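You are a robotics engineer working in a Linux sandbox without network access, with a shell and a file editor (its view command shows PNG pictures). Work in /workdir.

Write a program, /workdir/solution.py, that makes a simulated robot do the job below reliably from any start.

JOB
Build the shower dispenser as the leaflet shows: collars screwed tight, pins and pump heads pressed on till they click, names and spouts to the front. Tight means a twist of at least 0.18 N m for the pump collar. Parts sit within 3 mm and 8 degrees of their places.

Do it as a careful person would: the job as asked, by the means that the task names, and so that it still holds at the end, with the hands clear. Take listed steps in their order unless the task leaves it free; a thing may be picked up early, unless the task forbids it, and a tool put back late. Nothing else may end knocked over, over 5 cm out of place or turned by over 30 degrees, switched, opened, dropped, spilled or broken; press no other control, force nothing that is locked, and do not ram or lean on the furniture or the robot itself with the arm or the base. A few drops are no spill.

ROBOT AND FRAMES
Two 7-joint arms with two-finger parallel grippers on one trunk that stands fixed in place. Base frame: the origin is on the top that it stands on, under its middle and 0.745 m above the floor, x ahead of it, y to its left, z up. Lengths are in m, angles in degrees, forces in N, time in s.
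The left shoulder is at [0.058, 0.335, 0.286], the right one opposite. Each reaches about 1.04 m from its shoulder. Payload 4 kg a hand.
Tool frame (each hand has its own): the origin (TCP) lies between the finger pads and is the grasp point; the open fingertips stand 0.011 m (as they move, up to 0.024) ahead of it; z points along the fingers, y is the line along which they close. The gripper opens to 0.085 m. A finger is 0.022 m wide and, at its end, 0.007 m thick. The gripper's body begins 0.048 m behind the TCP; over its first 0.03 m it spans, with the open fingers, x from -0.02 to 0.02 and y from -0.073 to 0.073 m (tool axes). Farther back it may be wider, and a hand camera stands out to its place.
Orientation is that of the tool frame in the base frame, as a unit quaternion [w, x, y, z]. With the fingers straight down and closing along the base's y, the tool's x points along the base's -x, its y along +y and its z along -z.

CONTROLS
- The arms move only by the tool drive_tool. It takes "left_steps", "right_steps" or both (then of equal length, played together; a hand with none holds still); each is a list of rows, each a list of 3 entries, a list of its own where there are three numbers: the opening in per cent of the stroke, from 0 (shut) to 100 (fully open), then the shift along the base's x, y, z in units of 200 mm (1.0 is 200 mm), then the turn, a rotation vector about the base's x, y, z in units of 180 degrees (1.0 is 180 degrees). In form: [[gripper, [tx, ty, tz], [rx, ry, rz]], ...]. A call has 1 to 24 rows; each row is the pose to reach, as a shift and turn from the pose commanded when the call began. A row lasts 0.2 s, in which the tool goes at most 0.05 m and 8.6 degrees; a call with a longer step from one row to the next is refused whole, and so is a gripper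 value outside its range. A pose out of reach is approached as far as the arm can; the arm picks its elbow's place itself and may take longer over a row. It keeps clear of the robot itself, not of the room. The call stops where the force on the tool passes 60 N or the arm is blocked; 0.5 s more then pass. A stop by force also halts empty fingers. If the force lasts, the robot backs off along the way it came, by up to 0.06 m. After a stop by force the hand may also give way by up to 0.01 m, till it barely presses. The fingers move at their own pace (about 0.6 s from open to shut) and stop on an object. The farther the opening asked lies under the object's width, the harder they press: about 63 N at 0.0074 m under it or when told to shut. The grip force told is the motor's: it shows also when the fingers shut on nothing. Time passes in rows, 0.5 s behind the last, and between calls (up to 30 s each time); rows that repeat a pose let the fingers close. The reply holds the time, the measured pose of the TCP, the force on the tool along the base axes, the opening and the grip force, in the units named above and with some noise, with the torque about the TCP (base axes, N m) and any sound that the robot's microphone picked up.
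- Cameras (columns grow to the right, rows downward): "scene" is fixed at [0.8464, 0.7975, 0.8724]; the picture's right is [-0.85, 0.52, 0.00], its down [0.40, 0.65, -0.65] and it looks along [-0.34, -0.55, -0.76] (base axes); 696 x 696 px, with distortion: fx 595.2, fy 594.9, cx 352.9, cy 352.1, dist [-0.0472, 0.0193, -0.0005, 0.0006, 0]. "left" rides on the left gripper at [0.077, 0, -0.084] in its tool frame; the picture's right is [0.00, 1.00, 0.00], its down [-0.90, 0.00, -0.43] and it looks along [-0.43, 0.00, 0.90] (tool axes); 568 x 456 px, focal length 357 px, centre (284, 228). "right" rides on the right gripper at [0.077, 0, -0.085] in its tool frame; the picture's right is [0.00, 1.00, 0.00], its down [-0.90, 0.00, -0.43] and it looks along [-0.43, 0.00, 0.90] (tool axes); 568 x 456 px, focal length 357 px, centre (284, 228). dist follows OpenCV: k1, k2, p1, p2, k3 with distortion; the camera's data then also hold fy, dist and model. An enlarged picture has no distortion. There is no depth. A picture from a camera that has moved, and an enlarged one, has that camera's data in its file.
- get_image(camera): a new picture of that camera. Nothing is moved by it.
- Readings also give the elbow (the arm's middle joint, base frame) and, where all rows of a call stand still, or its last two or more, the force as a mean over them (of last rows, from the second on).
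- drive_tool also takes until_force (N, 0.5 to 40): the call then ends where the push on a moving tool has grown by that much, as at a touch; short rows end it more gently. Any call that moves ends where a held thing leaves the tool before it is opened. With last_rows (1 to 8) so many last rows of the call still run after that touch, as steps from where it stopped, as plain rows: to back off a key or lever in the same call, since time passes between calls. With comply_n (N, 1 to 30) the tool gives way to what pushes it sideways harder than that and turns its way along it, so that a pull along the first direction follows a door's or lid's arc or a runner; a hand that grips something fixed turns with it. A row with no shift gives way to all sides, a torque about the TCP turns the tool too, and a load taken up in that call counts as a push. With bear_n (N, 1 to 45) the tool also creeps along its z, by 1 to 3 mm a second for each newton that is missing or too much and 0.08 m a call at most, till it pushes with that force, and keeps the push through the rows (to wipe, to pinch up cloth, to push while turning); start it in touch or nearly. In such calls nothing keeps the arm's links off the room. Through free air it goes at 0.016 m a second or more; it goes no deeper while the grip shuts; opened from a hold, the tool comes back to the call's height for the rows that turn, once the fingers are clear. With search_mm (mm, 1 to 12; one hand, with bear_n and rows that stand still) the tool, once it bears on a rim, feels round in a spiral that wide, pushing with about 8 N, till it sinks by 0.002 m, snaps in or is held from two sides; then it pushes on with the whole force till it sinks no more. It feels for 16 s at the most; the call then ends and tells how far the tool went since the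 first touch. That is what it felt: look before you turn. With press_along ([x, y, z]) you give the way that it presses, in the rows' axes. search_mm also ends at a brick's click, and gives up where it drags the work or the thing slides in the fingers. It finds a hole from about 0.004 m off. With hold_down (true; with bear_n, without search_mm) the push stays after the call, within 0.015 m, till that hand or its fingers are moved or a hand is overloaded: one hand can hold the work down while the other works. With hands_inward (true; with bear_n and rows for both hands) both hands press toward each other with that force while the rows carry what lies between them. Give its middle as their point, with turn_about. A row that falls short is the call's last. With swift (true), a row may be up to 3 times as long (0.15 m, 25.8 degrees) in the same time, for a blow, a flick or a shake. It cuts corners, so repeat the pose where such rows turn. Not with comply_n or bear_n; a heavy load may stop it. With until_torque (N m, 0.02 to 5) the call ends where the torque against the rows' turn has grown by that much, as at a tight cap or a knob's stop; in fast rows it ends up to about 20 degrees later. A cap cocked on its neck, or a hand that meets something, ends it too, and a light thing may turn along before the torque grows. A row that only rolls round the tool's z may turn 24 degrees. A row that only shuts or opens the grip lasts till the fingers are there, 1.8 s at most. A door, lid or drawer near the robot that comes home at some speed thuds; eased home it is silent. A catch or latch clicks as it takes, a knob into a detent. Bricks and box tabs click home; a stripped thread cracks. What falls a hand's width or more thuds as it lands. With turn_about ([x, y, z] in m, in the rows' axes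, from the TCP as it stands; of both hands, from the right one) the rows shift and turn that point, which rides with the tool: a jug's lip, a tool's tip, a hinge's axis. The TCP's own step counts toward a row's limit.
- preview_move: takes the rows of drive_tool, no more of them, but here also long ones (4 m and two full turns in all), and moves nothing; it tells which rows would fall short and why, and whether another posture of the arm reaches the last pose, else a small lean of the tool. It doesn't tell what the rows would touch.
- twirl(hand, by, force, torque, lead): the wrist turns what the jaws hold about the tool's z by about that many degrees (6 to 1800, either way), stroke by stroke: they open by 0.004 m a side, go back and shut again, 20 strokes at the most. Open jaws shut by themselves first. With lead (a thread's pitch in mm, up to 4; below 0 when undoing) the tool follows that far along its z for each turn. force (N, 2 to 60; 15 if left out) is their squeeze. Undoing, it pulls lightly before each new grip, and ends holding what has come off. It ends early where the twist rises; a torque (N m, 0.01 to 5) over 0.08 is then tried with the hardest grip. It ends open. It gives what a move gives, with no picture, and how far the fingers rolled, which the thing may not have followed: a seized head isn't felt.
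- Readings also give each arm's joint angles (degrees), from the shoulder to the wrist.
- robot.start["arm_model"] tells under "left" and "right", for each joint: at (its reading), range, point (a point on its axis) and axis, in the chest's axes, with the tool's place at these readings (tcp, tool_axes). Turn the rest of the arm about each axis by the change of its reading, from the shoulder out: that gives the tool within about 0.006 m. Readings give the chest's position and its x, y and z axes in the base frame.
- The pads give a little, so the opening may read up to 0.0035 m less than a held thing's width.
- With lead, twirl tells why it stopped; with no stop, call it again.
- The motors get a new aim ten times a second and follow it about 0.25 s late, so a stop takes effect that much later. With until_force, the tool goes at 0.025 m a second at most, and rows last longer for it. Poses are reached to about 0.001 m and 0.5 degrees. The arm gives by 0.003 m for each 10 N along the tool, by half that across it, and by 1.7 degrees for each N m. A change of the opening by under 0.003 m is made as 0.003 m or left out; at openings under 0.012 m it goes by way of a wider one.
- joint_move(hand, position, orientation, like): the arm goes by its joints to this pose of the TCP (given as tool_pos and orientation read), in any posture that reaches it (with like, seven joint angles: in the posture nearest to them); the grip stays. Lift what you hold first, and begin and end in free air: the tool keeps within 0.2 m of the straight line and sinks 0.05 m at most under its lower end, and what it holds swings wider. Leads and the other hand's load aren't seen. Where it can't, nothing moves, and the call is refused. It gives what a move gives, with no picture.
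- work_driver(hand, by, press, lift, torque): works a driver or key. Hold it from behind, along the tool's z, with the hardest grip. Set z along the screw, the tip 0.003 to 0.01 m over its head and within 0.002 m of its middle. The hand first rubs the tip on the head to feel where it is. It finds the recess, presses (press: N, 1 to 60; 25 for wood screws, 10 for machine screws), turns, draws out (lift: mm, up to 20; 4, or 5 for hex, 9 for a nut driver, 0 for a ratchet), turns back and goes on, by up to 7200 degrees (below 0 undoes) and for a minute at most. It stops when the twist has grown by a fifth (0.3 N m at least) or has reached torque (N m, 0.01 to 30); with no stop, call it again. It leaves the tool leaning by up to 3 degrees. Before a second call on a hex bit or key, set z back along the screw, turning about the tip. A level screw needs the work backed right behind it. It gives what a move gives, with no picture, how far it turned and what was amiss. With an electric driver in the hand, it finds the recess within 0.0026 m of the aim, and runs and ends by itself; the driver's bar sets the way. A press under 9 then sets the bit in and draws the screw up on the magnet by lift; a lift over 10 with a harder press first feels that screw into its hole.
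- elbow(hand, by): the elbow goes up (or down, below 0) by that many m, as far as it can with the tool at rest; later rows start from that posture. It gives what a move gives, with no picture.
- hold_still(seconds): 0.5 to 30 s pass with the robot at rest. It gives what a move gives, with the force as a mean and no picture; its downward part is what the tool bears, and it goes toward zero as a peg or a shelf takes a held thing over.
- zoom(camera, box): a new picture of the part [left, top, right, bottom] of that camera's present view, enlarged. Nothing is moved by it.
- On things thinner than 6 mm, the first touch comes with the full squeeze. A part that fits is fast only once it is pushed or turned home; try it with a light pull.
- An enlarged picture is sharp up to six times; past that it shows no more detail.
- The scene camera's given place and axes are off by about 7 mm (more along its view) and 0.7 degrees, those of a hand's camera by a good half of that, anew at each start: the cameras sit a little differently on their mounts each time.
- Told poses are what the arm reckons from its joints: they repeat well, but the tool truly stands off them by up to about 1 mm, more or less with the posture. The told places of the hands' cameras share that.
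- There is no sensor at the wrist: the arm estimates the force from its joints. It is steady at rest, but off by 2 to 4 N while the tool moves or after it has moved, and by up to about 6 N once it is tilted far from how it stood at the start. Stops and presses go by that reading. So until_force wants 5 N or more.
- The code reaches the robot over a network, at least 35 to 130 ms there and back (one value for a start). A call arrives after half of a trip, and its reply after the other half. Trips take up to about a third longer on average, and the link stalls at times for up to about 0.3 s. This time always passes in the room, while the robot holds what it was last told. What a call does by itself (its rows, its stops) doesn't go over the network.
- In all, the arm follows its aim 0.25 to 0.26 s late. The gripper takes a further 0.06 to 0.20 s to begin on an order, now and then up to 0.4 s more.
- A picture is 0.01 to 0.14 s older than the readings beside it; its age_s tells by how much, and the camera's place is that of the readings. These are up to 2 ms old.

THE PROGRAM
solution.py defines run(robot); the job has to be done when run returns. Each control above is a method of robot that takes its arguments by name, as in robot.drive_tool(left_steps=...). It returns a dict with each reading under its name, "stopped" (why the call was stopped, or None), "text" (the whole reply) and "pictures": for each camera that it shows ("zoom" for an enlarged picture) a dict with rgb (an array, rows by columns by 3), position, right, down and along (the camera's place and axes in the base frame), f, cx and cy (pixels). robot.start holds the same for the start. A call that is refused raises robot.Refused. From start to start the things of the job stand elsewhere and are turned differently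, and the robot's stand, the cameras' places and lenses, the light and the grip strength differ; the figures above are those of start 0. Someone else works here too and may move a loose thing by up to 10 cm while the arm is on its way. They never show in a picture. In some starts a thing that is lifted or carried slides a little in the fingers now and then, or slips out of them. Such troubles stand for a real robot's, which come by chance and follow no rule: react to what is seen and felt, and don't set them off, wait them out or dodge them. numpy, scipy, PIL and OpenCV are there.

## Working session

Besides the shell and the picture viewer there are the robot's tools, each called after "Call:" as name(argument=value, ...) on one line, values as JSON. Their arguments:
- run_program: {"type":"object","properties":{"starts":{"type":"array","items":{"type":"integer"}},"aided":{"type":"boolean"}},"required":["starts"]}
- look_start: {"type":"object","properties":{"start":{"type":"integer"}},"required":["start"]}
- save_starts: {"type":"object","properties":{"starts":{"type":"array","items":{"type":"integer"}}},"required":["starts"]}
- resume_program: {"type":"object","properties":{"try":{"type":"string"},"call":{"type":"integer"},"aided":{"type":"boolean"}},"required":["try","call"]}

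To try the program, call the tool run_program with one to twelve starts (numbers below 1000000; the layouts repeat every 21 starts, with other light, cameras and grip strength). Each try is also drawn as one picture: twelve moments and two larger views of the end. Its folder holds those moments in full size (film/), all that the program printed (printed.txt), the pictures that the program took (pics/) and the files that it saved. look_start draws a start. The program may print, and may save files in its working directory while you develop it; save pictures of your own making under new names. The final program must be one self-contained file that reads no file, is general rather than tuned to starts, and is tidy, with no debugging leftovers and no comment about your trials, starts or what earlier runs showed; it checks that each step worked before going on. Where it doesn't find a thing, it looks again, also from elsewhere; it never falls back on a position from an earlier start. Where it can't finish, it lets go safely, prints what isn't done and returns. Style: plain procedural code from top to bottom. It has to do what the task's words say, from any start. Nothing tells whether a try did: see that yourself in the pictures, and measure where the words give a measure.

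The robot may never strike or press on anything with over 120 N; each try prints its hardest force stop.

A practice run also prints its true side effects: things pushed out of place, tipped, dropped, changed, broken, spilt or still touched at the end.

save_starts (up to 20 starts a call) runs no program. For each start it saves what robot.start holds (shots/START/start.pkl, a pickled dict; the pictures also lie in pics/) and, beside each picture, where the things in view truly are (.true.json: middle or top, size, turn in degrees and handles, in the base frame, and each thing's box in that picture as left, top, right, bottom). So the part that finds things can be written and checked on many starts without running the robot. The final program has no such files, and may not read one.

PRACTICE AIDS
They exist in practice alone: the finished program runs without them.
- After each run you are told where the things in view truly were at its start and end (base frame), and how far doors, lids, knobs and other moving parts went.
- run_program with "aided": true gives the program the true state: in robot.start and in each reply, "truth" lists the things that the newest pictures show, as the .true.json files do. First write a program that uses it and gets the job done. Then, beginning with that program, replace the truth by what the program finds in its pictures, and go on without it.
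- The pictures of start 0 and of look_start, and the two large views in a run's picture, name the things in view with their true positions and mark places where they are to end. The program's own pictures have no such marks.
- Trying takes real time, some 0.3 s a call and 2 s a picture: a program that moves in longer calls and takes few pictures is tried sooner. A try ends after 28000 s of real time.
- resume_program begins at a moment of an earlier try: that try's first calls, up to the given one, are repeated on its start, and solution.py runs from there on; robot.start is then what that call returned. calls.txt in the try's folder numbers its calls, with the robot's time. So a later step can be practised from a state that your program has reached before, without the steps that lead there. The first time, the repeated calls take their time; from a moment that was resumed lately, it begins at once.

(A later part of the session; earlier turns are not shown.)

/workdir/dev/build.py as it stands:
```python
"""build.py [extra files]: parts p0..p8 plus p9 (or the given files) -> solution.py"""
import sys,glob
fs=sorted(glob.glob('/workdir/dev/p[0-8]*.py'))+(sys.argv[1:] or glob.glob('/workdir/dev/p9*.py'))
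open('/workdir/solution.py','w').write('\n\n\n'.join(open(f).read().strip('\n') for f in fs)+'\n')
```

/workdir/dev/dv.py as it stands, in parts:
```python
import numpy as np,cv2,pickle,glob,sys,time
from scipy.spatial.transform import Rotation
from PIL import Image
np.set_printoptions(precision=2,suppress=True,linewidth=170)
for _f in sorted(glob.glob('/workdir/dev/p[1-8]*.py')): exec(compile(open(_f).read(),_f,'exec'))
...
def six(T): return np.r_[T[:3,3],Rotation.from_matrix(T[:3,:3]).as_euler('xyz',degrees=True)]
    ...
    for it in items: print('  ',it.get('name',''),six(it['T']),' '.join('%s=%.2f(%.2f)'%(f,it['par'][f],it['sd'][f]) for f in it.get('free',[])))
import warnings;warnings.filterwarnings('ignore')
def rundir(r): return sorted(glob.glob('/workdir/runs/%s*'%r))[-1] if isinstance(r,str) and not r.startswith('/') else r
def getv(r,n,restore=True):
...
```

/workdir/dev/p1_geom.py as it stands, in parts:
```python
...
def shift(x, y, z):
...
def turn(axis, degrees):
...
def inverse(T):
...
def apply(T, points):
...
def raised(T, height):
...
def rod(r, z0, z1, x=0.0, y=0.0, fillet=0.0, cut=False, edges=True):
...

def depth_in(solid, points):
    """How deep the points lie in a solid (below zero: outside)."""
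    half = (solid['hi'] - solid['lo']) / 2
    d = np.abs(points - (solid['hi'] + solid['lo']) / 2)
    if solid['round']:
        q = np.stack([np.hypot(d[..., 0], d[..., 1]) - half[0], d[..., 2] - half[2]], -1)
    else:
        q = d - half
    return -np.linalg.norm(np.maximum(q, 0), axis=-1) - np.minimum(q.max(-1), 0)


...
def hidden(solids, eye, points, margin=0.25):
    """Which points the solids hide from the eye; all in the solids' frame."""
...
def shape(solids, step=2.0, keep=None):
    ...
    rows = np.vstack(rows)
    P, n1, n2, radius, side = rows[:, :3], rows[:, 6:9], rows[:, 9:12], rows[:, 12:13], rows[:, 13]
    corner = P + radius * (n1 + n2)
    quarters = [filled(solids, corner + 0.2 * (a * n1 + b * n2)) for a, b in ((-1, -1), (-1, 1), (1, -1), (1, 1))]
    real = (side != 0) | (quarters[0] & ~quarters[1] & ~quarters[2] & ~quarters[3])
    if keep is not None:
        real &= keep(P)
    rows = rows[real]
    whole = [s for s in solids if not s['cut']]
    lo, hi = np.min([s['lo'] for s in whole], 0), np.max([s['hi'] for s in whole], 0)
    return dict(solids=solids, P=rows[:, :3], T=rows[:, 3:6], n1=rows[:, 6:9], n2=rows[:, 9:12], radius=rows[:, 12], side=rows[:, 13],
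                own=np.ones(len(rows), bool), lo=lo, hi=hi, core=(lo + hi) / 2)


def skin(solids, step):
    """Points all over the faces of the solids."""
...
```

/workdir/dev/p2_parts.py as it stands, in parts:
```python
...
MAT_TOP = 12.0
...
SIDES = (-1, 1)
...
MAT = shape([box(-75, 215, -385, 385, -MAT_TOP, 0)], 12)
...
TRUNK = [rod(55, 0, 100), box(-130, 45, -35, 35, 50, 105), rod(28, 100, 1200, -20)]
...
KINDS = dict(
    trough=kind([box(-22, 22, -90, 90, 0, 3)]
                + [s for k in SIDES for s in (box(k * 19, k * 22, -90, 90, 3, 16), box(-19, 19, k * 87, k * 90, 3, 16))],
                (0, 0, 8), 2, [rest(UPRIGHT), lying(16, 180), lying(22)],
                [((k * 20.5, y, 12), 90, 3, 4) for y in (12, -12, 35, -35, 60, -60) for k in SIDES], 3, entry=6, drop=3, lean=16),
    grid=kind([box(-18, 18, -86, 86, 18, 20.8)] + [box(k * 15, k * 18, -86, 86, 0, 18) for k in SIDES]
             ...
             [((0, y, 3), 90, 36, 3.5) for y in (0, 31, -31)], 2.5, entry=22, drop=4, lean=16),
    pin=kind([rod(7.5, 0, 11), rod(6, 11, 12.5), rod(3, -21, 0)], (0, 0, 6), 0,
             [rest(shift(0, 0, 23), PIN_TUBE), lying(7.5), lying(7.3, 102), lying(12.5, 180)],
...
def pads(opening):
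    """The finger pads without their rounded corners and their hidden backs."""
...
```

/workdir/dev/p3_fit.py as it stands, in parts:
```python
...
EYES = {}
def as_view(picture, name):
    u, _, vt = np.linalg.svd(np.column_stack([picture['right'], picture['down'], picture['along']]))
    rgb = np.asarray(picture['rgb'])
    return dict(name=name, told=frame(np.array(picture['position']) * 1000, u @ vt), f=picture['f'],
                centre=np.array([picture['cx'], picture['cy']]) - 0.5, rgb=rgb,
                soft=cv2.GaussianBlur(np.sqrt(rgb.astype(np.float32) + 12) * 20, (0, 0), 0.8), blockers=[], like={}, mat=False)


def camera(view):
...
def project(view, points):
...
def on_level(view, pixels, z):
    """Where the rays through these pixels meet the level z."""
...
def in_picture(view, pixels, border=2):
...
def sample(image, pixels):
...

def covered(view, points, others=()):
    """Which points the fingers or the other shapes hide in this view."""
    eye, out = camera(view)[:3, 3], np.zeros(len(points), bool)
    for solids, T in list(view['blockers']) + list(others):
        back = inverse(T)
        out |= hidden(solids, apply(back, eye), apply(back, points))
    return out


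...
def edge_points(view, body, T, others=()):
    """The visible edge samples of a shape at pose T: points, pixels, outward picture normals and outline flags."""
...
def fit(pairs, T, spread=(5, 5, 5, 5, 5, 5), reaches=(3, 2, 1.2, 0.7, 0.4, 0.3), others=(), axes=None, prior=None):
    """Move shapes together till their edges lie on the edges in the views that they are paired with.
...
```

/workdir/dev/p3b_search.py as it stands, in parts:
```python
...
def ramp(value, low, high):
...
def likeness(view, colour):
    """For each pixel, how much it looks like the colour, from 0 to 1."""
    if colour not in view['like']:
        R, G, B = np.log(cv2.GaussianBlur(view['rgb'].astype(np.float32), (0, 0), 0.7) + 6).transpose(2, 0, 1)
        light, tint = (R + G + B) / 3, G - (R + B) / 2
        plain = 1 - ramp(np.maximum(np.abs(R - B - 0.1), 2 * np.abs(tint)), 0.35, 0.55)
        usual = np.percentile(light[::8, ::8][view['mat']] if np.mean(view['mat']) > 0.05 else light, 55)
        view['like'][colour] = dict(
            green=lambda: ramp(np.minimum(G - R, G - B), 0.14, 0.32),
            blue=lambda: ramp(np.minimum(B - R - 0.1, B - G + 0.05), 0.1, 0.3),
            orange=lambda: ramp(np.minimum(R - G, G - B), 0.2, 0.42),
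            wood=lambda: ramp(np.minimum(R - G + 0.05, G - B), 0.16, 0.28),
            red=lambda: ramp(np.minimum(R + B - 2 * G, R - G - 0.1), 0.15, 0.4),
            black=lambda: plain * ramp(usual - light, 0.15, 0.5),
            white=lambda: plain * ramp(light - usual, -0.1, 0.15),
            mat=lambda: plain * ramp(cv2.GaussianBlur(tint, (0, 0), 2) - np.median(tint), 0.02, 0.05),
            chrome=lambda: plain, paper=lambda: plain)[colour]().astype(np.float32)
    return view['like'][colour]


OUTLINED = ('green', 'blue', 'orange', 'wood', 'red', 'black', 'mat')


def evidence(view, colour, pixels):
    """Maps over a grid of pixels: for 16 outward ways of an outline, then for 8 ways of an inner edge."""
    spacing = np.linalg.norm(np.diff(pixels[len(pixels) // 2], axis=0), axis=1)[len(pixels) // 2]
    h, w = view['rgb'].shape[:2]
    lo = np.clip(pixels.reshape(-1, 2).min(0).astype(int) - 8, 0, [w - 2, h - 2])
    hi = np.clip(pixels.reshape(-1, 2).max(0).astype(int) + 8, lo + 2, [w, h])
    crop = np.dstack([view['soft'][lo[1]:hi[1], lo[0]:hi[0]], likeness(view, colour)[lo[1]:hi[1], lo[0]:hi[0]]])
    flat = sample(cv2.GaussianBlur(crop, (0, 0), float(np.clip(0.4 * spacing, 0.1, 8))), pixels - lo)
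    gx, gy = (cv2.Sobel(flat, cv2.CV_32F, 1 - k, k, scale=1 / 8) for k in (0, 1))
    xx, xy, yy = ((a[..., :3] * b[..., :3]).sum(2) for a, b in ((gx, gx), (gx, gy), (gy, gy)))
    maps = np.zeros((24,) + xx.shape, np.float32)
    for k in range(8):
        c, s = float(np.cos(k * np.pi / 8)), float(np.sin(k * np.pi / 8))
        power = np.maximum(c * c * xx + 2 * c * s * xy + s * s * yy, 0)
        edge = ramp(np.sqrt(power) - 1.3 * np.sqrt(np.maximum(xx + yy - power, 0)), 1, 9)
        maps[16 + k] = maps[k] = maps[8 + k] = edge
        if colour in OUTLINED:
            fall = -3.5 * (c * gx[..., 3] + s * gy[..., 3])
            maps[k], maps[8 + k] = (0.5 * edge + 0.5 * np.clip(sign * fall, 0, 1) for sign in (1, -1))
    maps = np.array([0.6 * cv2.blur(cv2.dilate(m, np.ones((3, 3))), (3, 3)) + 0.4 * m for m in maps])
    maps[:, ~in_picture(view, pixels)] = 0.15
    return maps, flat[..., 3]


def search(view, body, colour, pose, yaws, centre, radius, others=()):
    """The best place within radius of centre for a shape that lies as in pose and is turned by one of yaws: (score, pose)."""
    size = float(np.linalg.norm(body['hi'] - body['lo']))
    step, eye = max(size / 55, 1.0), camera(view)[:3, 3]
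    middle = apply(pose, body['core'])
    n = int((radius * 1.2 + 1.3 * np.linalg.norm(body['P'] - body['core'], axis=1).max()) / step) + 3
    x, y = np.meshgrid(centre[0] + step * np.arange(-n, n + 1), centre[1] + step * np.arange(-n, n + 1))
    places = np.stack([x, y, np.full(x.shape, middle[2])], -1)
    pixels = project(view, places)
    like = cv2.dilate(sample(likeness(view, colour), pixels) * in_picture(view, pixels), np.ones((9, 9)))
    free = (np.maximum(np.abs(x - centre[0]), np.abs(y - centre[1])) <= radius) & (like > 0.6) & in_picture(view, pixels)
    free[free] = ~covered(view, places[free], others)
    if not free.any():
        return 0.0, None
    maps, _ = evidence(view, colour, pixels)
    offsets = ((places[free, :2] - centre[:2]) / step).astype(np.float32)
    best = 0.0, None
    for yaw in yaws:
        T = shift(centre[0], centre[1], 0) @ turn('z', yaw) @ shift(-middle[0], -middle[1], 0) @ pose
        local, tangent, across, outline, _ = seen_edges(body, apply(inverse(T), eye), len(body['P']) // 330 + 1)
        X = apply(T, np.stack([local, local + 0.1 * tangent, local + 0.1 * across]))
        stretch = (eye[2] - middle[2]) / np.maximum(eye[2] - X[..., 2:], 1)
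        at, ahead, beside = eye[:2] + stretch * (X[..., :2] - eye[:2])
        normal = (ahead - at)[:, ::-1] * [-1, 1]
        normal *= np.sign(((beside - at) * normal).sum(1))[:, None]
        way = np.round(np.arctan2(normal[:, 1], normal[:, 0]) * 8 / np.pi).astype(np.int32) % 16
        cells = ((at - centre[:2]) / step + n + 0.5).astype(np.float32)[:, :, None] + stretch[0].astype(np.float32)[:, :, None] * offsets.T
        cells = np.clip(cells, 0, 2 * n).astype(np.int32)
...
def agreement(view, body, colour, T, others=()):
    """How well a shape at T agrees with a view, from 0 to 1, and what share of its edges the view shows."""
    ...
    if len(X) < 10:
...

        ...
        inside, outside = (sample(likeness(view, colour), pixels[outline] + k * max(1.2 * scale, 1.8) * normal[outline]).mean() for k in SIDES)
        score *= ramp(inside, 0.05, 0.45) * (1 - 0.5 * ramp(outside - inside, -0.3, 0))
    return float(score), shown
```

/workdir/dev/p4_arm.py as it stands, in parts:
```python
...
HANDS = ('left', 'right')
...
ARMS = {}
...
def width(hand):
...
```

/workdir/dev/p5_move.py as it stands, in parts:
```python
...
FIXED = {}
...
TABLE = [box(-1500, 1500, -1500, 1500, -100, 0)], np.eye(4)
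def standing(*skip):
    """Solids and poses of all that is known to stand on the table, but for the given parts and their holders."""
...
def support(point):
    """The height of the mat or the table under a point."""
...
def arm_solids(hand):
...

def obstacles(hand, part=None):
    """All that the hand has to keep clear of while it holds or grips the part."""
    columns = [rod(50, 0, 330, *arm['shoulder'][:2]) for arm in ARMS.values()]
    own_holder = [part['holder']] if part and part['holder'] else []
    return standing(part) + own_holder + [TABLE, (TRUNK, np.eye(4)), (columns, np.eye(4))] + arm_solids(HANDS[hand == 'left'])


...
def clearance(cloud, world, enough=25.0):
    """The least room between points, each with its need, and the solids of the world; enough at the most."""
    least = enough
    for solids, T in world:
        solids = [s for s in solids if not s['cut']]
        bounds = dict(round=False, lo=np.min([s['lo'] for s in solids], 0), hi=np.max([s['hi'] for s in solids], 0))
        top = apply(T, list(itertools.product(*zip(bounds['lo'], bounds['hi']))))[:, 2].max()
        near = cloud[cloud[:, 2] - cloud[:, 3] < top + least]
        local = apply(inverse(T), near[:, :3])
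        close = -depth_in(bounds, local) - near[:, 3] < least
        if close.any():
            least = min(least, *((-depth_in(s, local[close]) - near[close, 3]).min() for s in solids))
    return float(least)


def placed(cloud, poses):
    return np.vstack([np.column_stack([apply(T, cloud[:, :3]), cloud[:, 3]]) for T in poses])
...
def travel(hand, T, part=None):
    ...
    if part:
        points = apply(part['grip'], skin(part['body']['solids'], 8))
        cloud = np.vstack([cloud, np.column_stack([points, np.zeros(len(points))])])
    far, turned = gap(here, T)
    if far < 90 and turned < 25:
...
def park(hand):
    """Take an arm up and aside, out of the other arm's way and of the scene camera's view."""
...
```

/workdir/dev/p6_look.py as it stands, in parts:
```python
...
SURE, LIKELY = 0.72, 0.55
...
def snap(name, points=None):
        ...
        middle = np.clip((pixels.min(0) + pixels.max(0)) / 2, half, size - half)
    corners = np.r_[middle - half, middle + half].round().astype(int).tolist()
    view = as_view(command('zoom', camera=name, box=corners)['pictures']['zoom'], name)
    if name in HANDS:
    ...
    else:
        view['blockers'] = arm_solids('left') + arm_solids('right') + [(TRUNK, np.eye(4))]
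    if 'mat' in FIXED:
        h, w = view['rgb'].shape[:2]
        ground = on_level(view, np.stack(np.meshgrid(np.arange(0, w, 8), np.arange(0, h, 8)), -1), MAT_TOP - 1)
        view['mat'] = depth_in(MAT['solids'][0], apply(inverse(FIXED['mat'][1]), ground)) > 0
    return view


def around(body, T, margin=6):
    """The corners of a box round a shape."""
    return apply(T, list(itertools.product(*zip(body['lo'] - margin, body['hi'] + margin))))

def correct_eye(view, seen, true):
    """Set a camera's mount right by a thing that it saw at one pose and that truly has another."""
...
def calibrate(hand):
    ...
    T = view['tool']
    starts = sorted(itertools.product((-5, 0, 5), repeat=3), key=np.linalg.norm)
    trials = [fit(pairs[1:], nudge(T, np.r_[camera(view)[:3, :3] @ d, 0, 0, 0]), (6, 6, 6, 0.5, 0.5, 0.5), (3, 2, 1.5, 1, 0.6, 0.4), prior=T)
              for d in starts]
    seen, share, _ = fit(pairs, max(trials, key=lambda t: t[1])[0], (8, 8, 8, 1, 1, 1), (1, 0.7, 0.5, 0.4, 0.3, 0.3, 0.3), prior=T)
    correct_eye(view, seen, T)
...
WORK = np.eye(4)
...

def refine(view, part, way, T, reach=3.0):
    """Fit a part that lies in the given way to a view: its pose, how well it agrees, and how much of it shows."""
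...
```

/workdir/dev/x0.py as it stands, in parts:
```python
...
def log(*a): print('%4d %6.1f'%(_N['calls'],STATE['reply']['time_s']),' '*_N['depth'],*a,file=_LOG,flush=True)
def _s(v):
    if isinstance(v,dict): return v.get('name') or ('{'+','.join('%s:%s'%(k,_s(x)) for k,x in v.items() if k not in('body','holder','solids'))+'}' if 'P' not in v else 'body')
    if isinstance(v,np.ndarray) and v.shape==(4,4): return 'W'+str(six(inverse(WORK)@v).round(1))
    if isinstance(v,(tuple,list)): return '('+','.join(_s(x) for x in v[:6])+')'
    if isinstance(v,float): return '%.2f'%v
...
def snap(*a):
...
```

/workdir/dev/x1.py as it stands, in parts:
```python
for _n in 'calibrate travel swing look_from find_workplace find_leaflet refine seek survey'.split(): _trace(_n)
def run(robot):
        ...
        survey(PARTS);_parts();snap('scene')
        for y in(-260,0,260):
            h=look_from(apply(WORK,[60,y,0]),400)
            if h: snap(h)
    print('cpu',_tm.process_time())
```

View /workdir/m.png

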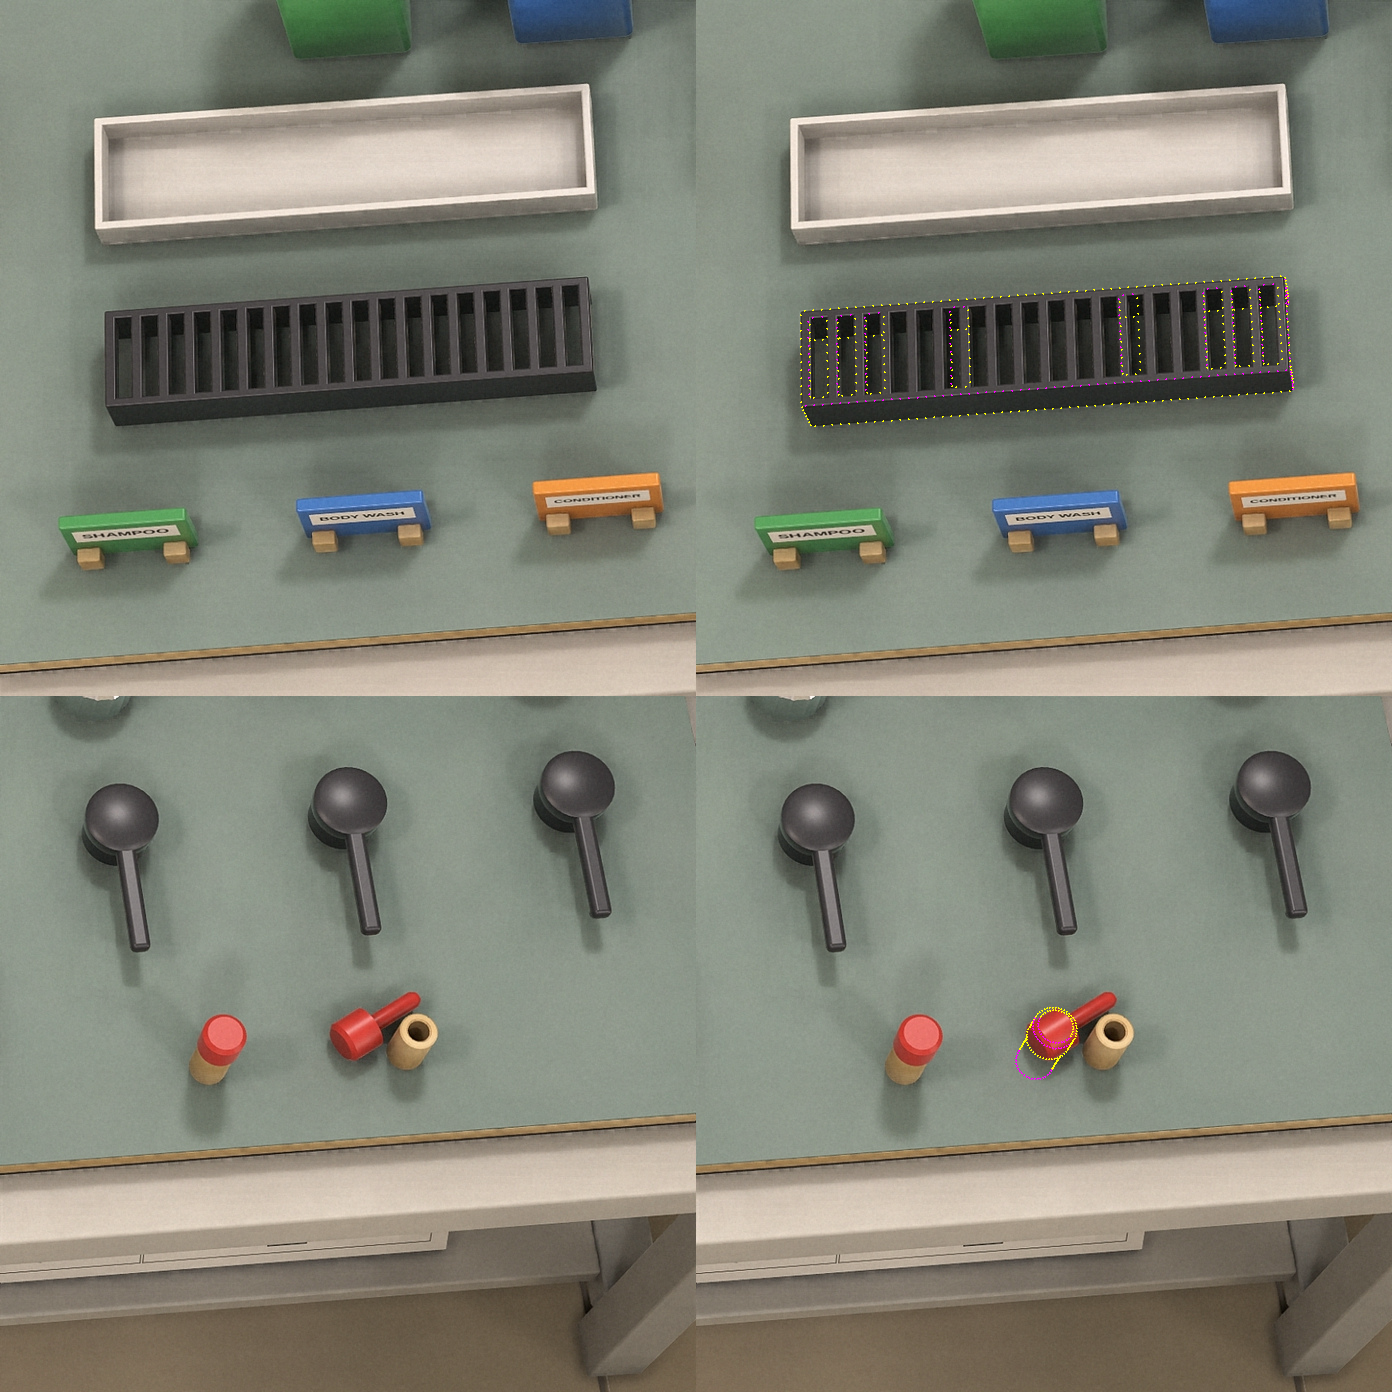

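```bash
cd /workdir; python - <<'EOF'
import re
def sub(f,a,b):
    s=open(f).read(); assert s.count(a)==1,(f,a,s.count(a)); open(f,'w').write(s.replace(a,b))
sub('dev/p1_geom.py','''def depth_in(solid, points):''','''def bounds(solids):
    whole = [s for s in solids if not s['cut']]
    return dict(whole[0], round=False, fillet=0.0, lo=np.min([s['lo'] for s in whole], 0), hi=np.max([s['hi'] for s in whole], 0))


def corners(solid, margin=0.0):
    return np.array(list(itertools.product(*zip(solid['lo'] - margin, solid['hi'] + margin))))


def depth_in(solid, points):''')
sub('dev/p1_geom.py','''    whole = [s for s in solids if not s['cut']]
    lo, hi = np.min([s['lo'] for s in whole], 0), np.max([s['hi'] for s in whole], 0)
    return dict(solids''','''    lo, hi = bounds(solids)['lo'], bounds(solids)['hi']
    return dict(solids''')
sub('dev/p3_fit.py','''def covered(view, points, others=()):''','''def covered(view, points, others=(), margin=0.25):''')
sub('dev/p3_fit.py','''        out |= hidden(solids, apply(back, eye), apply(back, points))
''','''        origin, local = apply(back, eye), apply(back, points)
        near = hidden([bounds(solids)], origin, local, min(margin, 0))
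        if near.any():
            out[near] |= hidden(solids, origin, local[near], margin)
''')
sub('dev/p3_fit.py',"blockers=[], like={}, mat=False)","blockers=[], like={}, mat=np.zeros((0, 2)))")
s=open('dev/p3_fit.py').read().rstrip('\n')
s+='''


def lattice(*steps):
    return np.array(list(itertools.product(*steps)), float)


def scan(view, body, T, shifts, slack, others=()):
    """How well a shape's edges lie within slack mm of the view's edges, for each of many shifts from T."""
    X, _, normal, _, _ = edge_points(view, body, T, others)
    if len(X) < 10:
        return np.zeros(len(shifts))
    X, normal = X[::len(X) // 200 + 1], normal[::len(X) // 200 + 1]
    reach = round(max(slack * view['f'] / np.median(np.linalg.norm(X - camera(view)[:3, 3], axis=1)), 1))
    if reach not in view['like']:
        view['like'][reach] = cv2.GaussianBlur(view['soft'], (0, 0), reach / 2)
    image, at = view['like'][reach], project(view, X + shifts[:, None])
    across, along = (np.linalg.norm(sample(image, at + reach * way) - sample(image, at - reach * way), axis=2)
                     for way in (normal, normal[:, ::-1] * [-1, 1]))
    lift = np.maximum(across - along - 2, 0)
    return (lift / (lift + 12)).mean(1)
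'''
open('dev/p3_fit.py','w').write(s)
s=open('dev/p3b_search.py').read()
a=s.index("        R, G, B = np.log");b=s.index("    return view['like'][colour]")
s=s[:a]+'''        R, G, B = np.log(cv2.GaussianBlur(view['rgb'].astype(np.float32), (0, 0), 0.7) + 6).transpose(2, 0, 1)
        light, tint = (R + G + B) / 3, cv2.GaussianBlur(G - (R + B) / 2, (0, 0), 1)
        plain = 1 - ramp(np.maximum(np.abs(R - B - 0.1), 2 * np.abs(tint)), 0.35, 0.55)
        mat_light, mat_tint = np.median(light), 0.09
        if len(view['mat']) > 60:
            lights, tints = sample(light, view['mat']), sample(tint, view['mat'])
            mat_tint = np.clip(np.percentile(tints, 60), 0.03, 0.15)
            mat_light = np.percentile(lights[np.argsort(np.abs(tints - mat_tint))[:len(tints) // 3]], 65)
        grey = plain * ramp(mat_tint - tint, 0.03, 0.065)
        view['like'][colour] = dict(
            green=lambda: ramp(np.minimum(G - R, G - B), 0.14, 0.32),
            blue=lambda: ramp(np.minimum(B - R - 0.1, B - G + 0.05), 0.1, 0.3),
            orange=lambda: ramp(np.minimum(R - G, G - B), 0.2, 0.42),
            wood=lambda: ramp(np.minimum(R - G + 0.05, G - B), 0.14, 0.26),
            red=lambda: ramp(np.minimum(R + B - 2 * G, R - G - 0.1), 0.15, 0.4),
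            black=lambda: np.maximum(plain * ramp(mat_light - light, 0.35, 0.7), grey * ramp(mat_light - light, -0.25, -0.05)),
            white=lambda: grey * ramp(light - mat_light, -0.1, 0.15),
            mat=lambda: plain * ramp(cv2.GaussianBlur(tint, (0, 0), 2) - np.median(tint), 0.02, 0.05),
            chrome=lambda: grey, paper=lambda: plain)[colour]().astype(np.float32)
'''+s[b:]
a=s.index("    size = float(np.linalg.norm(body['hi']");b=s.index("    maps, _ = evidence")
s=s[:a]+'''    eye, middle = camera(view)[:3, 3], apply(pose, body['core'])
    step = max(float(np.linalg.norm(body['hi'] - body['lo'])) / 55, 1.0, radius / 40)
    n = int((radius * 1.2 + 1.3 * np.linalg.norm(body['P'] - body['core'], axis=1).max()) / step) + 3
    x, y = np.meshgrid(centre[0] + step * np.arange(-n, n + 1), centre[1] + step * np.arange(-n, n + 1))
    places = np.stack([x, y, np.full(x.shape, middle[2])], -1)
    pixels = project(view, places)
    like = cv2.dilate(sample(likeness(view, colour), pixels) * in_picture(view, pixels), np.ones((9, 9)))
    free = (np.maximum(np.abs(x - centre[0]), np.abs(y - centre[1])) <= radius) & (like > 0.6) & in_picture(view, pixels)
    if free.any():
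        free[free] = ~covered(view, places[free] + [0, 0, 3], others, -2)
    if not free.any():
        return 0.0, None
'''+s[b:]
s=s.replace("maps, _ = evidence","maps = evidence").replace("return maps, flat[..., 3]","return maps").replace("// 330 + 1","// 260 + 1")
s=s.replace("(1 - 0.5 * ramp(outside - inside, -0.3, 0))","(1 - 0.4 * ramp(outside - inside, -0.2, 0))")
open('dev/p3b_search.py','w').write(s)

sub('dev/p2_parts.py',"rod(3, -21, 0)]","rod(3.1, -24, 0, fillet=1.5)]")
sub('dev/p5_move.py','''        solids = [s for s in solids if not s['cut']]
        bounds = dict(round=False, lo=np.min([s['lo'] for s in solids], 0), hi=np.max([s['hi'] for s in solids], 0))
        top = apply(T, list(itertools.product(*zip(bounds['lo'], bounds['hi']))))[:, 2].max()
        near = cloud[cloud[:, 2] - cloud[:, 3] < top + least]
        local = apply(inverse(T), near[:, :3])
        close = -depth_in(bounds, local) - near[:, 3] < least
        if close.any():
            least = min(least, *((-depth_in(s, local[close]) - near[close, 3]).min() for s in solids))
''','''        hull = bounds(solids)
        reach = apply(T, corners(hull))
        if (reach.min(0) > high + least).any() or (reach.max(0) < low - least).any():
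            continue
        near = cloud[cloud[:, 2] - cloud[:, 3] < reach[:, 2].max() + least]
        local = apply(inverse(T), near[:, :3])
        close = -depth_in(hull, local) - near[:, 3] < least
        if close.any():
            least = min(least, *((-depth_in(s, local[close]) - near[close, 3]).min() for s in solids if not s['cut']))
''')
sub('dev/p5_move.py','''    least = enough
''','''    least, low, high = enough, (cloud[:, :3] - cloud[:, 3:]).min(0), (cloud[:, :3] + cloud[:, 3:]).max(0)
''')
sub('dev/p5_move.py','''def obstacles(hand, part=None):
    """All that the hand has to keep clear of while it holds or grips the part."""
    columns = [rod(50, 0, 330, *arm['shoulder'][:2]) for arm in ARMS.values()]
    own_holder = [part['holder']] if part and part['holder'] else []
    return standing(part) + own_holder + [TABLE, (TRUNK, np.eye(4)), (columns, np.eye(4))] + arm_solids(HANDS[hand == 'left'])
''','''def robot_feet():
    return [(TRUNK, np.eye(4))] + [([rod(48, 0, 330, *arm['shoulder'][:2])], np.eye(4)) for arm in ARMS.values()]


def surroundings(part=None):
    """All that a hand has to keep clear of while it holds or grips the part, but for the other arm."""
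    return standing(part) + ([part['holder']] if part and part['holder'] else []) + [TABLE] + robot_feet()


def obstacles(hand, part=None):
    return surroundings(part) + arm_solids(HANDS[hand == 'left'])
''')
sub('dev/p5_move.py','''def placed(cloud, poses):''','''def part_cloud(part, step=6):
    points = skin(part['body']['solids'], step)
    return np.column_stack([points, np.zeros(len(points))])


def placed(cloud, poses):''')
sub('dev/p5_move.py','''        points = apply(part['grip'], skin(part['body']['solids'], 8))
        cloud = np.vstack([cloud, np.column_stack([points, np.zeros(len(points))])])
''','''        cloud = np.vstack([cloud, placed(part_cloud(part, 8), [part['grip']])])
''')

s=open('dev/p6_look.py').read()
s=s.replace("arm_solids('right') + [(TRUNK, np.eye(4))]","arm_solids('right') + robot_feet()")
a=s.index("        ground = on_level(view");b=s.index("    return view\n")
s=s[:a]+'''        pixels = lattice(range(6, w, 12), range(6, h, 12))
        ground = on_level(view, pixels, MAT_TOP + 1)
        bare = depth_in(MAT['solids'][0], apply(inverse(FIXED['mat'][1]), ground) - [0, 0, 3]) > 0
        view['mat'] = pixels[bare & ~covered(view, ground, standing())]
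'''+s[b:]
s=s.replace("apply(T, list(itertools.product(*zip(body['lo'] - margin, body['hi'] + margin))))","apply(T, corners(body, margin))")
s=s.replace("corners = np.r_[middle - half","window = np.r_[middle - half").replace("box=corners)","box=window)")
a=s.index("    starts = sorted(itertools.product((-5");b=s.index("    seen, share, _ = fit(pairs, max")
s=s[:a]+'''    shifts = lattice(np.arange(-12, 13), np.arange(-12, 13), np.arange(-12, 13, 2)) @ camera(view)[:3, :3].T
    scores = sum(scan(shot, shown, T, shifts, 0.8) for shot, shown in pairs[1:])
    trials = [fit(pairs, shift(*shifts[k]) @ T, (8, 8, 8, 0.5, 0.5, 0.5), (1.5, 1.2, 1, 0.6, 0.4), prior=T) for k in np.argsort(-scores)[:8]]
'''+s[b:]
a=s.index("def refine(view")
s=s[:a]+'''def headings(part, way):
    """The turns about the vertical under which a part that lies in this way looks different."""
    if abs(way['pose'][2, 2]) < 0.99:
        return np.arange(0, 360, 7.5)
    return np.arange(0, 360 / part['turns'], 7.5) if part['turns'] else [0]


def refine(view, part, way, T, others):
    """Fit a part that lies in the given way to a view, from near its pose. Gives how well it agrees, and the pose."""
    body, core = way['body'], apply(T, part['core'])
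    step = max(np.linalg.norm(body['hi'] - body['lo']) / 220, 0.5)
    shifts = step * lattice(range(-6, 7), range(-6, 7), [0])
    turned = [shift(*core) @ turn('z', yaw) @ shift(*-core) @ T for yaw in ((-4, -2, 0, 2, 4) if len(headings(part, way)) > 1 else (0,))]
    scores = np.array([scan(view, body, U, shifts, step, others) for U in turned])
    row, column = np.unravel_index(scores.argmax(), scores.shape)
    lean = 4 if part['turns'] == 0 and abs(T[2, 2]) < 0.9 else 0.2
    T = fit([(view, body)], shift(*shifts[column]) @ turned[row], (5, 5, 0.4, lean, lean, 8), (1.6, 1.2, 0.9, 0.6, 0.4), others)[0]
    score, shown = agreement(view, body, part['colour'], T, others)
    return score * ramp(shown, 0.2, 0.75), T


def recognise(part, view, spot, radius):
    """How a part lies that a view shows within radius of a spot: how well it agrees, the way of lying, and the pose."""
    others, best, pixel = standing(part), (0.0, None, None), project(view, spot)
    cloud = part_cloud(part)
    for way, level in itertools.product(part['rests'], (MAT_TOP, 0.0)):
        pose = raised(way['pose'], level)
        centre = on_level(view, pixel, apply(pose, part['core'])[2])
        if level in [support(centre + d) for d in radius * lattice(SIDES, SIDES, [0])]:
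            score, T = search(view, way['body'], part['colour'], pose, headings(part, way), centre, radius, others)
            if score > 0.35:
                score, T = refine(view, part, way, T, others)
                score -= 0.04 * (way is not part['rests'][0]) + 0.2 * (level > support(apply(T, part['core'])))
                if score > best[0] and clearance(placed(cloud, [T]), others) > -4:
                    best = score, way, T
    return best


def put_down(part, way, T):
    """Note that a part lies at T."""
    part.update(pose=T, rest=way)
    if way and way['holder']:
        part['holder'] = way['holder'], T


def seek(part, view, spots):
    """Search a view for a part round the spots, and make sure of it in an enlarged picture."""
    others, best, tried = standing(part), (LIKELY, None, None), []
    size = np.linalg.norm(part['body']['hi'] - part['body']['lo'])
    spots = spots[in_picture(view, project(view, spots), -view['f'] * 80 / camera(view)[2, 3])]
    for way in part['rests']:
        hits = [search(view, way['body'], part['colour'], raised(way['pose'], support(c)), headings(part, way), c, TILE / 2, others) for c in spots]
        for score, T in sorted(hits, key=lambda h: -h[0])[:5]:
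            if score < 0.42:
                break
            core = apply(T, part['core'])
            if all(np.linalg.norm(core - c) > 0.2 * size for c in tried) and refine(view, part, way, T, others)[0] > 0.4:
                tried.append(core)
                close = snap(view['name'], around(way['body'], T, 20))
                best = max(best, recognise(part, close, core, min(0.4 * size, 30)), key=lambda b: b[0])
                if best[0] > SURE:
                    break
        if best[0] > SURE:
            break
    if best[1] is not None:
        put_down(part, best[1], best[2])
    return best[1] is not None


TILE = 110.0


def tiles():
    """Spots that cover the mat, and spots that cover the table round it."""
    spots = lattice(np.arange(-3, 3) * TILE + 70, np.arange(-5, 6) * TILE, [10])
    on_mat = depth_in(MAT['solids'][0], spots - [0, 0, 12]) > 0
    return [apply(FIXED['mat'][1], spots[chosen]) for chosen in (on_mat, ~on_mat)]


def survey(parts):
    """Look for the parts with the scene camera, the big ones first."""
    if park('left') and park('right'):
        view = snap('scene', apply(WORK, lattice((-250, 220), (-560, 420), [0])))
        for spots in tiles():
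            for part in sorted(parts, key=lambda p: -np.prod(p['body']['hi'] - p['body']['lo']) * (1 + 9 * (p['kind'] == 'bottle'))):
                if part['pose'] is None:
                    seek(part, view, spots)
'''
open('dev/p6_look.py','w').write(s)
s=open('dev/x0.py').read()
s=s.replace("np.set_printoptions","import warnings;warnings.filterwarnings('ignore')\nnp.set_printoptions").replace("find_leaflet refine seek survey","recognise seek survey")
s=s.replace("(v.get('name') or","(v.get('name') or").replace("if isinstance(v,tuple","if isinstance(v,tuple").replace("    if isinstance(v,(tuple,list))","    if isinstance(v,np.ndarray) and v.size>12: return 'arr%s'%(v.shape,)\n    if isinstance(v,(tuple,list))")
s=s.replace("    if isinstance(v,dict):","    if isinstance(v,dict) and set(v)=={'pose','holder','body'}: return 'way%d'%[i for k in KINDS.values() for i,w in enumerate(k['rests']) if w is v][0]\n    if isinstance(v,dict):")
open('dev/x0.py','w').write(s)
s=open('dev/x1.py').read()
s=s[:s.index("        for y in(-260")]+"    print('cpu',_tm.process_time())\n"
open('dev/x1.py','w').write(s)
EOF
cat > dev/a.py <<'EOF'
exec(open('/workdir/dev/dv.py').read())
for r in ('011_start1','011_start6','011_start8'):
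  for ks in((1,2,3),(4,5,6)):
    vs=[getv(r,k) for k in ks];ws=[];pairs=[]
    for k in ks:
        v=getv(r,k);pairs.append((dict(v,blockers=[]),pads(width(v['name']))))
    EYES.clear();view=v;t=time.time();T=view['tool']
    shifts = lattice(np.arange(-12, 13), np.arange(-12, 13), np.arange(-12, 13, 2)) @ camera(view)[:3, :3].T
    scores = sum(scan(shot, shown, T, shifts, 0.8) for shot, shown in pairs[1:])
    trials = [fit(pairs, shift(*shifts[k]) @ T, (8, 8, 8, 0.5, 0.5, 0.5), (1.5, 1.2, 1, 0.6, 0.4), prior=T) for k in np.argsort(-scores)[:8]]
    seen, share, _ = fit(pairs, max(trials, key=lambda t: t[1])[0], (8, 8, 8, 1, 1, 1), (1, 0.7, 0.5, 0.4, 0.3, 0.3, 0.3), prior=T)
    correct_eye(view, seen, T);print(r,v['name'],'%.2f'%share,six(EYES[v['name']]),np.array([x[1] for x in trials]),'%.1f'%(time.time()-t))
EOF
python dev/a.py
```

```text
Traceback (most recent call last):
  File "/workdir/dev/a.py", line 8, in <module>
    shifts = lattice(np.arange(-12, 13), np.arange(-12, 13), np.arange(-12, 13, 2)) @ camera(view)[:3, :3].T
             ~~~~~~~^^^^^^^^^^^^^^^^^^^^^^^^^^^^^^^^^^^^^^^^^^^^^^^^^^^^^^^^^^^^^^^
  File "/workdir/dev/p3_fit.py", line 138, in lattice
    return np.array(list(itertools.product(*steps)), float)
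                         ^^^^^^^^^
NameError: name 'itertools' is not defined. Did you forget to import 'itertools'?
```

```bash
cd /workdir; sed -i 's/^import numpy as np,cv2/import itertools,numpy as np,cv2/' dev/dv.py; python dev/a.py
```

```text
011_start1 left 0.92 [-0.13 -0.66 -3.82  0.06 -0.56  0.25] [0.93 0.93 0.93 0.7  0.93 0.34 0.48 0.68] 0.7
011_start1 right 0.88 [-1.28  1.43  0.78 -0.34 -0.17  0.12] [0.9  0.9  0.5  0.9  0.85 0.9  0.89 0.71] 0.6
011_start6 left 0.93 [-0.63  1.52 -0.33 -0.34 -0.14  0.03] [0.94 0.94 0.94 0.35 0.94 0.94 0.94 0.68] 0.5
011_start6 right 0.72 [-2.59 -0.17  0.89  0.73 -0.43  0.04] [0.81 0.78 0.73 0.81 0.38 0.79 0.38 0.79] 0.6
011_start8 left 0.80 [ 0.31 -0.95 -2.55 -0.35 -0.02 -0.04] [0.89 0.89 0.81 0.89 0.89 0.9  0.88 0.89] 0.6
011_start8 right 0.90 [-2.27 -0.71  8.83  0.31  0.23 -0.27] [0.89 0.92 0.87 0.92 0.91 0.92 0.92 0.83] 0.5
```

```bash
cd /workdir; python dev/build.py dev/x0.py dev/x1.py
```

```text
(no output)
```

Call:
run_program(starts=[1,6,8,13])

```text
start 1: the program ran to its end; ended at 75 s after 53 calls; force stops 0; side effects: none; picture: runs/012_start1/film.png
truly, at the start (base frame, m): refill bottle middle [0.45, -0.047, 0.064], turned 90.0 degrees; name plate middle [0.655, -0.129, 0.027], turned 90.0 degrees; dosing pump middle [0.45, 0.385, 0.078], turned 90.0 degrees; refill bottle middle [0.486, -0.249, 0.022], turned -24.0 degrees; name plate middle [0.655, 0.035, 0.027], turned 90.0 degrees; dosing pump middle [0.45, 0.467, 0.078], turned 90.0 degrees; refill bottle middle [0.45, 0.035, 0.064], turned 90.0 degrees; name plate middle [0.655, -0.047, 0.027], turned 90.0 degrees; dosing pump middle [0.45, 0.549, 0.078], turned 90.0 degrees; locking bar middle [0.64, 0.21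, 0.025], turned 90.0 degrees; drip trough middle [0.518, -0.05, 0.02], turned 90.0 degrees; drip grid middle [0.592, -0.05, 0.023], turned 90.0 degrees; pump collar middle [0.515, 0.385, 0.022], turned 90.0 degrees; pump head middle [0.594, 0.385, 0.021], turned 90.0 degrees; pump collar middle [0.497, 0.464, 0.022], turned -174.0 degrees; pump head middle [0.594, 0.467, 0.021], turned 90.0 degrees
truly, at the end (base frame, m): refill bottle middle [0.45, -0.047, 0.064], turned 90.0 degrees; name plate middle [0.655, -0.129, 0.027], turned 90.0 degrees; dosing pump middle [0.45, 0.385, 0.078], turned 90.0 degrees; refill bottle middle [0.486, -0.249, 0.022], turned -24.0 degrees; name plate middle [0.655, 0.035, 0.027], turned 90.0 degrees; dosing pump middle [0.45, 0.467, 0.078], turned 90.0 degrees; refill bottle middle [0.45, 0.035, 0.064], turned 90.0 degrees; name plate middle [0.655, -0.047, 0.027], turned 90.0 degrees; dosing pump middle [0.45, 0.549, 0.078], turned 90.0 degrees; locking bar middle [0.64, 0.21, 0.025], turned 90.0 degrees; drip trough middle [0.518, -0.05, 0.02], turned 90.0 degrees; drip grid middle [0.592, -0.05, 0.023], turned 90.0 degrees; pump collar middle [0.515, 0.385, 0.022], turned 90.0 degrees; pump head middle [0.594, 0.385, 0.021], turned 90.0 degrees; pump collar middle [0.497, 0.464, 0.022], turned -174.0 degrees; pump head middle [0.594, 0.467, 0.021], turned 90.0 degrees
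cpu 31.252009503

start 6: the program ran to its end; ended at 96 s after 59 calls; force stops 0; side effects: none; picture: runs/012_start6/film.png
truly, at the start (base frame, m): refill bottle middle [0.208, -0.047, 0.064], turned 17.0 degrees; name plate middle [0.301, -0.272, 0.027], turned 45.0 degrees; dosing pump middle [0.52, 0.237, 0.078], turned 45.0 degrees; refill bottle middle [0.075, -0.214, 0.022], turned 66.0 degrees; name plate middle [0.417, -0.156, 0.027], turned 45.0 degrees; dosing pump middle [0.578, 0.295, 0.078], turned 45.0 degrees; refill bottle middle [0.26, 0.018, 0.064], turned 88.0 degrees; name plate middle [0.359, -0.214, 0.027], turned 45.0 degrees; dosing pump middle [0.636, 0.353, 0.078], turned 45.0 degrees; locking bar middle [0.53, -0.021, 0.025], turned 45.0 degrees; drip trough middle [0.26, -0.119, 0.02], turned 45.0 degrees; drip grid middle [0.313, -0.171, 0.023], turned 45.0 degrees; pump collar middle [0.566, 0.191, 0.022], turned 45.0 degrees; pump head middle [0.623, 0.154, 0.021], turned -170.0 degrees; pump collar middle [0.624, 0.249, 0.022], turned 45.0 degrees; pump head middle [0.679, 0.193, 0.021], turned 45.0 degrees
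truly, at the end (base frame, m): refill bottle middle [0.208, -0.047, 0.064], turned 17.0 degrees; name plate middle [0.301, -0.272, 0.027], turned 45.0 degrees; dosing pump middle [0.52, 0.237, 0.078], turned 45.0 degrees; refill bottle middle [0.075, -0.214, 0.022], turned 66.0 degrees; name plate middle [0.417, -0.156, 0.027], turned 45.0 degrees; dosing pump middle [0.578, 0.295, 0.078], turned 45.0 degrees; refill bottle middle [0.26, 0.018, 0.064], turned 88.0 degrees; name plate middle [0.359, -0.214, 0.027], turned 45.0 degrees; dosing pump middle [0.636, 0.353, 0.078], turned 45.0 degrees; locking bar middle [0.53, -0.021, 0.025], turned 45.0 degrees; drip trough middle [0.26, -0.119, 0.02], turned 45.0 degrees; drip grid middle [0.313, -0.171, 0.023], turned 45.0 degrees; pump collar middle [0.566, 0.191, 0.022], turned 45.0 degrees; pump head middle [0.623, 0.154, 0.021], turned -170.0 degrees; pump collar middle [0.624, 0.249, 0.022], turned 45.0 degrees; pump head middle [0.679, 0.193, 0.021], turned 45.0 degrees
cpu 48.30150216

start 8: the program ran to its end; ended at 77 s after 54 calls; force stops 0; side effects: none; picture: runs/012_start8/film.png
truly, at the start (base frame, m): refill bottle middle [0.091, -0.227, 0.022], turned -132.0 degrees; name plate middle [0.301, -0.272, 0.027], turned 45.0 degrees; dosing pump middle [0.52, 0.237, 0.078], turned 45.0 degrees; refill bottle middle [0.095, -0.126, 0.064], turned 46.0 degrees; name plate middle [0.417, -0.156, 0.027], turned 45.0 degrees; dosing pump middle [0.578, 0.295, 0.078], turned 45.0 degrees; refill bottle middle [0.272, -0.011, 0.064], turned 45.0 degrees; name plate middle [0.359, -0.214, 0.027], turned 45.0 degrees; dosing pump middle [0.636, 0.353, 0.078], turned 45.0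 degrees; locking bar middle [0.53, -0.021, 0.025], turned 45.0 degrees; drip trough middle [0.26, -0.119, 0.02], turned 45.0 degrees; drip grid middle [0.313, -0.171, 0.023], turned 45.0 degrees; pump collar middle [0.566, 0.191, 0.022], turned 45.0 degrees; pump head middle [0.61, 0.139, 0.021], turned 122.0 degrees; pump collar middle [0.624, 0.249, 0.022], turned 45.0 degrees; pump head middle [0.679, 0.193, 0.021], turned 45.0 degrees
truly, at the end (base frame, m): refill bottle middle [0.091, -0.227, 0.022], turned -132.0 degrees; name plate middle [0.301, -0.272, 0.027], turned 45.0 degrees; dosing pump middle [0.52, 0.237, 0.078], turned 45.0 degrees; refill bottle middle [0.095, -0.126, 0.064], turned 46.0 degrees; name plate middle [0.417, -0.156, 0.027], turned 45.0 degrees; dosing pump middle [0.578, 0.295, 0.078], turned 45.0 degrees; refill bottle middle [0.272, -0.011, 0.064], turned 45.0 degrees; name plate middle [0.359, -0.214, 0.027], turned 45.0 degrees; dosing pump middle [0.636, 0.353, 0.078], turned 45.0 degrees; locking bar middle [0.53, -0.021, 0.025], turned 45.0 degrees; drip trough middle [0.26, -0.119, 0.02], turned 45.0 degrees; drip grid middle [0.313, -0.171, 0.023], turned 45.0 degrees; pump collar middle [0.566, 0.191, 0.022], turned 45.0 degrees; pump head middle [0.61, 0.139, 0.021], turned 122.0 degrees; pump collar middle [0.624, 0.249, 0.022], turned 45.0 degrees; pump head middle [0.679, 0.193, 0.021], turned 45.0 degrees
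cpu 33.28835466

start 13: the program ran to its end; ended at 76 s after 52 calls; force stops 0; side effects: none; picture: runs/012_start13/film.png
truly, at the start (base frame, m): name plate middle [0.337, -0.307, 0.027], turned 45.0 degrees; dosing pump middle [0.555, 0.202, 0.078], turned 45.0 degrees; name plate middle [0.453, -0.191, 0.027], turned 45.0 degrees; dosing pump middle [0.613, 0.26, 0.078], turned 45.0 degrees; refill bottle middle [0.308, -0.046, 0.064], turned 45.0 degrees; name plate middle [0.395, -0.249, 0.027], turned 45.0 degrees; dosing pump middle [0.671, 0.317, 0.078], turned 45.0 degrees; locking bar middle [0.566, -0.057, 0.025], turned 45.0 degrees; drip trough middle [0.296, -0.154, 0.02], turned 45.0 degrees; drip grid middle [0.348, -0.206, 0.023], turned 45.0 degrees; pump collar middle [0.601, 0.156, 0.022], turned 45.0 degrees; pump head middle [0.653, 0.098, 0.021], turned -46.0 degrees; pump collar middle [0.659, 0.214, 0.022], turned 45.0 degrees; pump head middle [0.715, 0.158, 0.021], turned 45.0 degrees; pump collar middle [0.717, 0.272, 0.022], turned 45.0 degrees; pump head middle [0.773, 0.216, 0.021], turned 45.0 degrees
truly, at the end (base frame, m): refill bottle middle [0.25, -0.104, 0.064], turned 45.0 degrees; name plate middle [0.337, -0.307, 0.027], turned 45.0 degrees; dosing pump middle [0.555, 0.202, 0.078], turned 45.0 degrees; refill bottle middle [0.044, -0.172, 0.022], turned -108.0 degrees; name plate middle [0.453, -0.191, 0.027], turned 45.0 degrees; dosing pump middle [0.613, 0.26, 0.078], turned 45.0 degrees; refill bottle middle [0.308, -0.046, 0.064], turned 45.0 degrees; name plate middle [0.395, -0.249, 0.027], turned 45.0 degrees; dosing pump middle [0.671, 0.317, 0.078], turned 45.0 degrees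; locking bar middle [0.566, -0.057, 0.025], turned 45.0 degrees; drip trough middle [0.296, -0.154, 0.02], turned 45.0 degrees; drip grid middle [0.348, -0.206, 0.023], turned 45.0 degrees; pump collar middle [0.601, 0.156, 0.022], turned 45.0 degrees; pump head middle [0.653, 0.098, 0.021], turned -46.0 degrees; pump collar middle [0.659, 0.214, 0.022], turned 45.0 degrees; pump head middle [0.715, 0.158, 0.021], turned 45.0 degrees
cpu 31.16189571
```

```bash
cd /workdir; for d in runs/012*; do echo == $d; grep "calibrate\|seek\|survey\|recog" $d/log.txt | awk '{ $1="";$2="";print}' | sed 's/scene //; s/arr([0-9, ]*)//; s/  */ /g; s/\[ *[-0-9. ]*\] [0-9.]* ->/->/' | grep -v "True cpu0\|seek.*True cpu1" | cut -c1-110; done
```

```text
== runs/012_start1
 seek orange bottle -> False cpu0.3
 seek head of the green bottle -> True cpu4.2
 seek head of the orange bottle -> True cpu3.7
 seek head of the blue bottle -> True cpu3.5
 survey (drip trough,drip grid,green name plate,orange name plate,blue name plate,green bottle) -> None cpu28.
== runs/012_start13
 seek orange bottle -> False cpu0.2
 seek head of the green bottle -> True cpu3.9
 seek head of the orange bottle -> True cpu3.8
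 seek head of the blue bottle -> True cpu3.3
 survey (drip trough,drip grid,green name plate,orange name plate,blue name plate,green bottle) -> None cpu27.
== runs/012_start6
 seek orange bottle -> False cpu0.2
 seek head of the green bottle -> True cpu3.9
 seek head of the orange bottle -> True cpu3.7
 seek head of the blue bottle -> True cpu20.7
 seek orange name plate -> False cpu0.3
 seek orange name plate -> False cpu1.0
 survey (drip trough,drip grid,green name plate,orange name plate,blue name plate,green bottle) -> None cpu45.
== runs/012_start8
 seek green bottle -> False cpu0.1
 seek head of the green bottle -> True cpu4.2
 seek head of the orange bottle -> True cpu3.9
 seek head of the blue bottle -> True cpu3.8
 seek collar of the blue bottle -> True cpu2.4
 survey (drip trough,drip grid,green name plate,orange name plate,blue name plate,green bottle) -> None cpu30.
```

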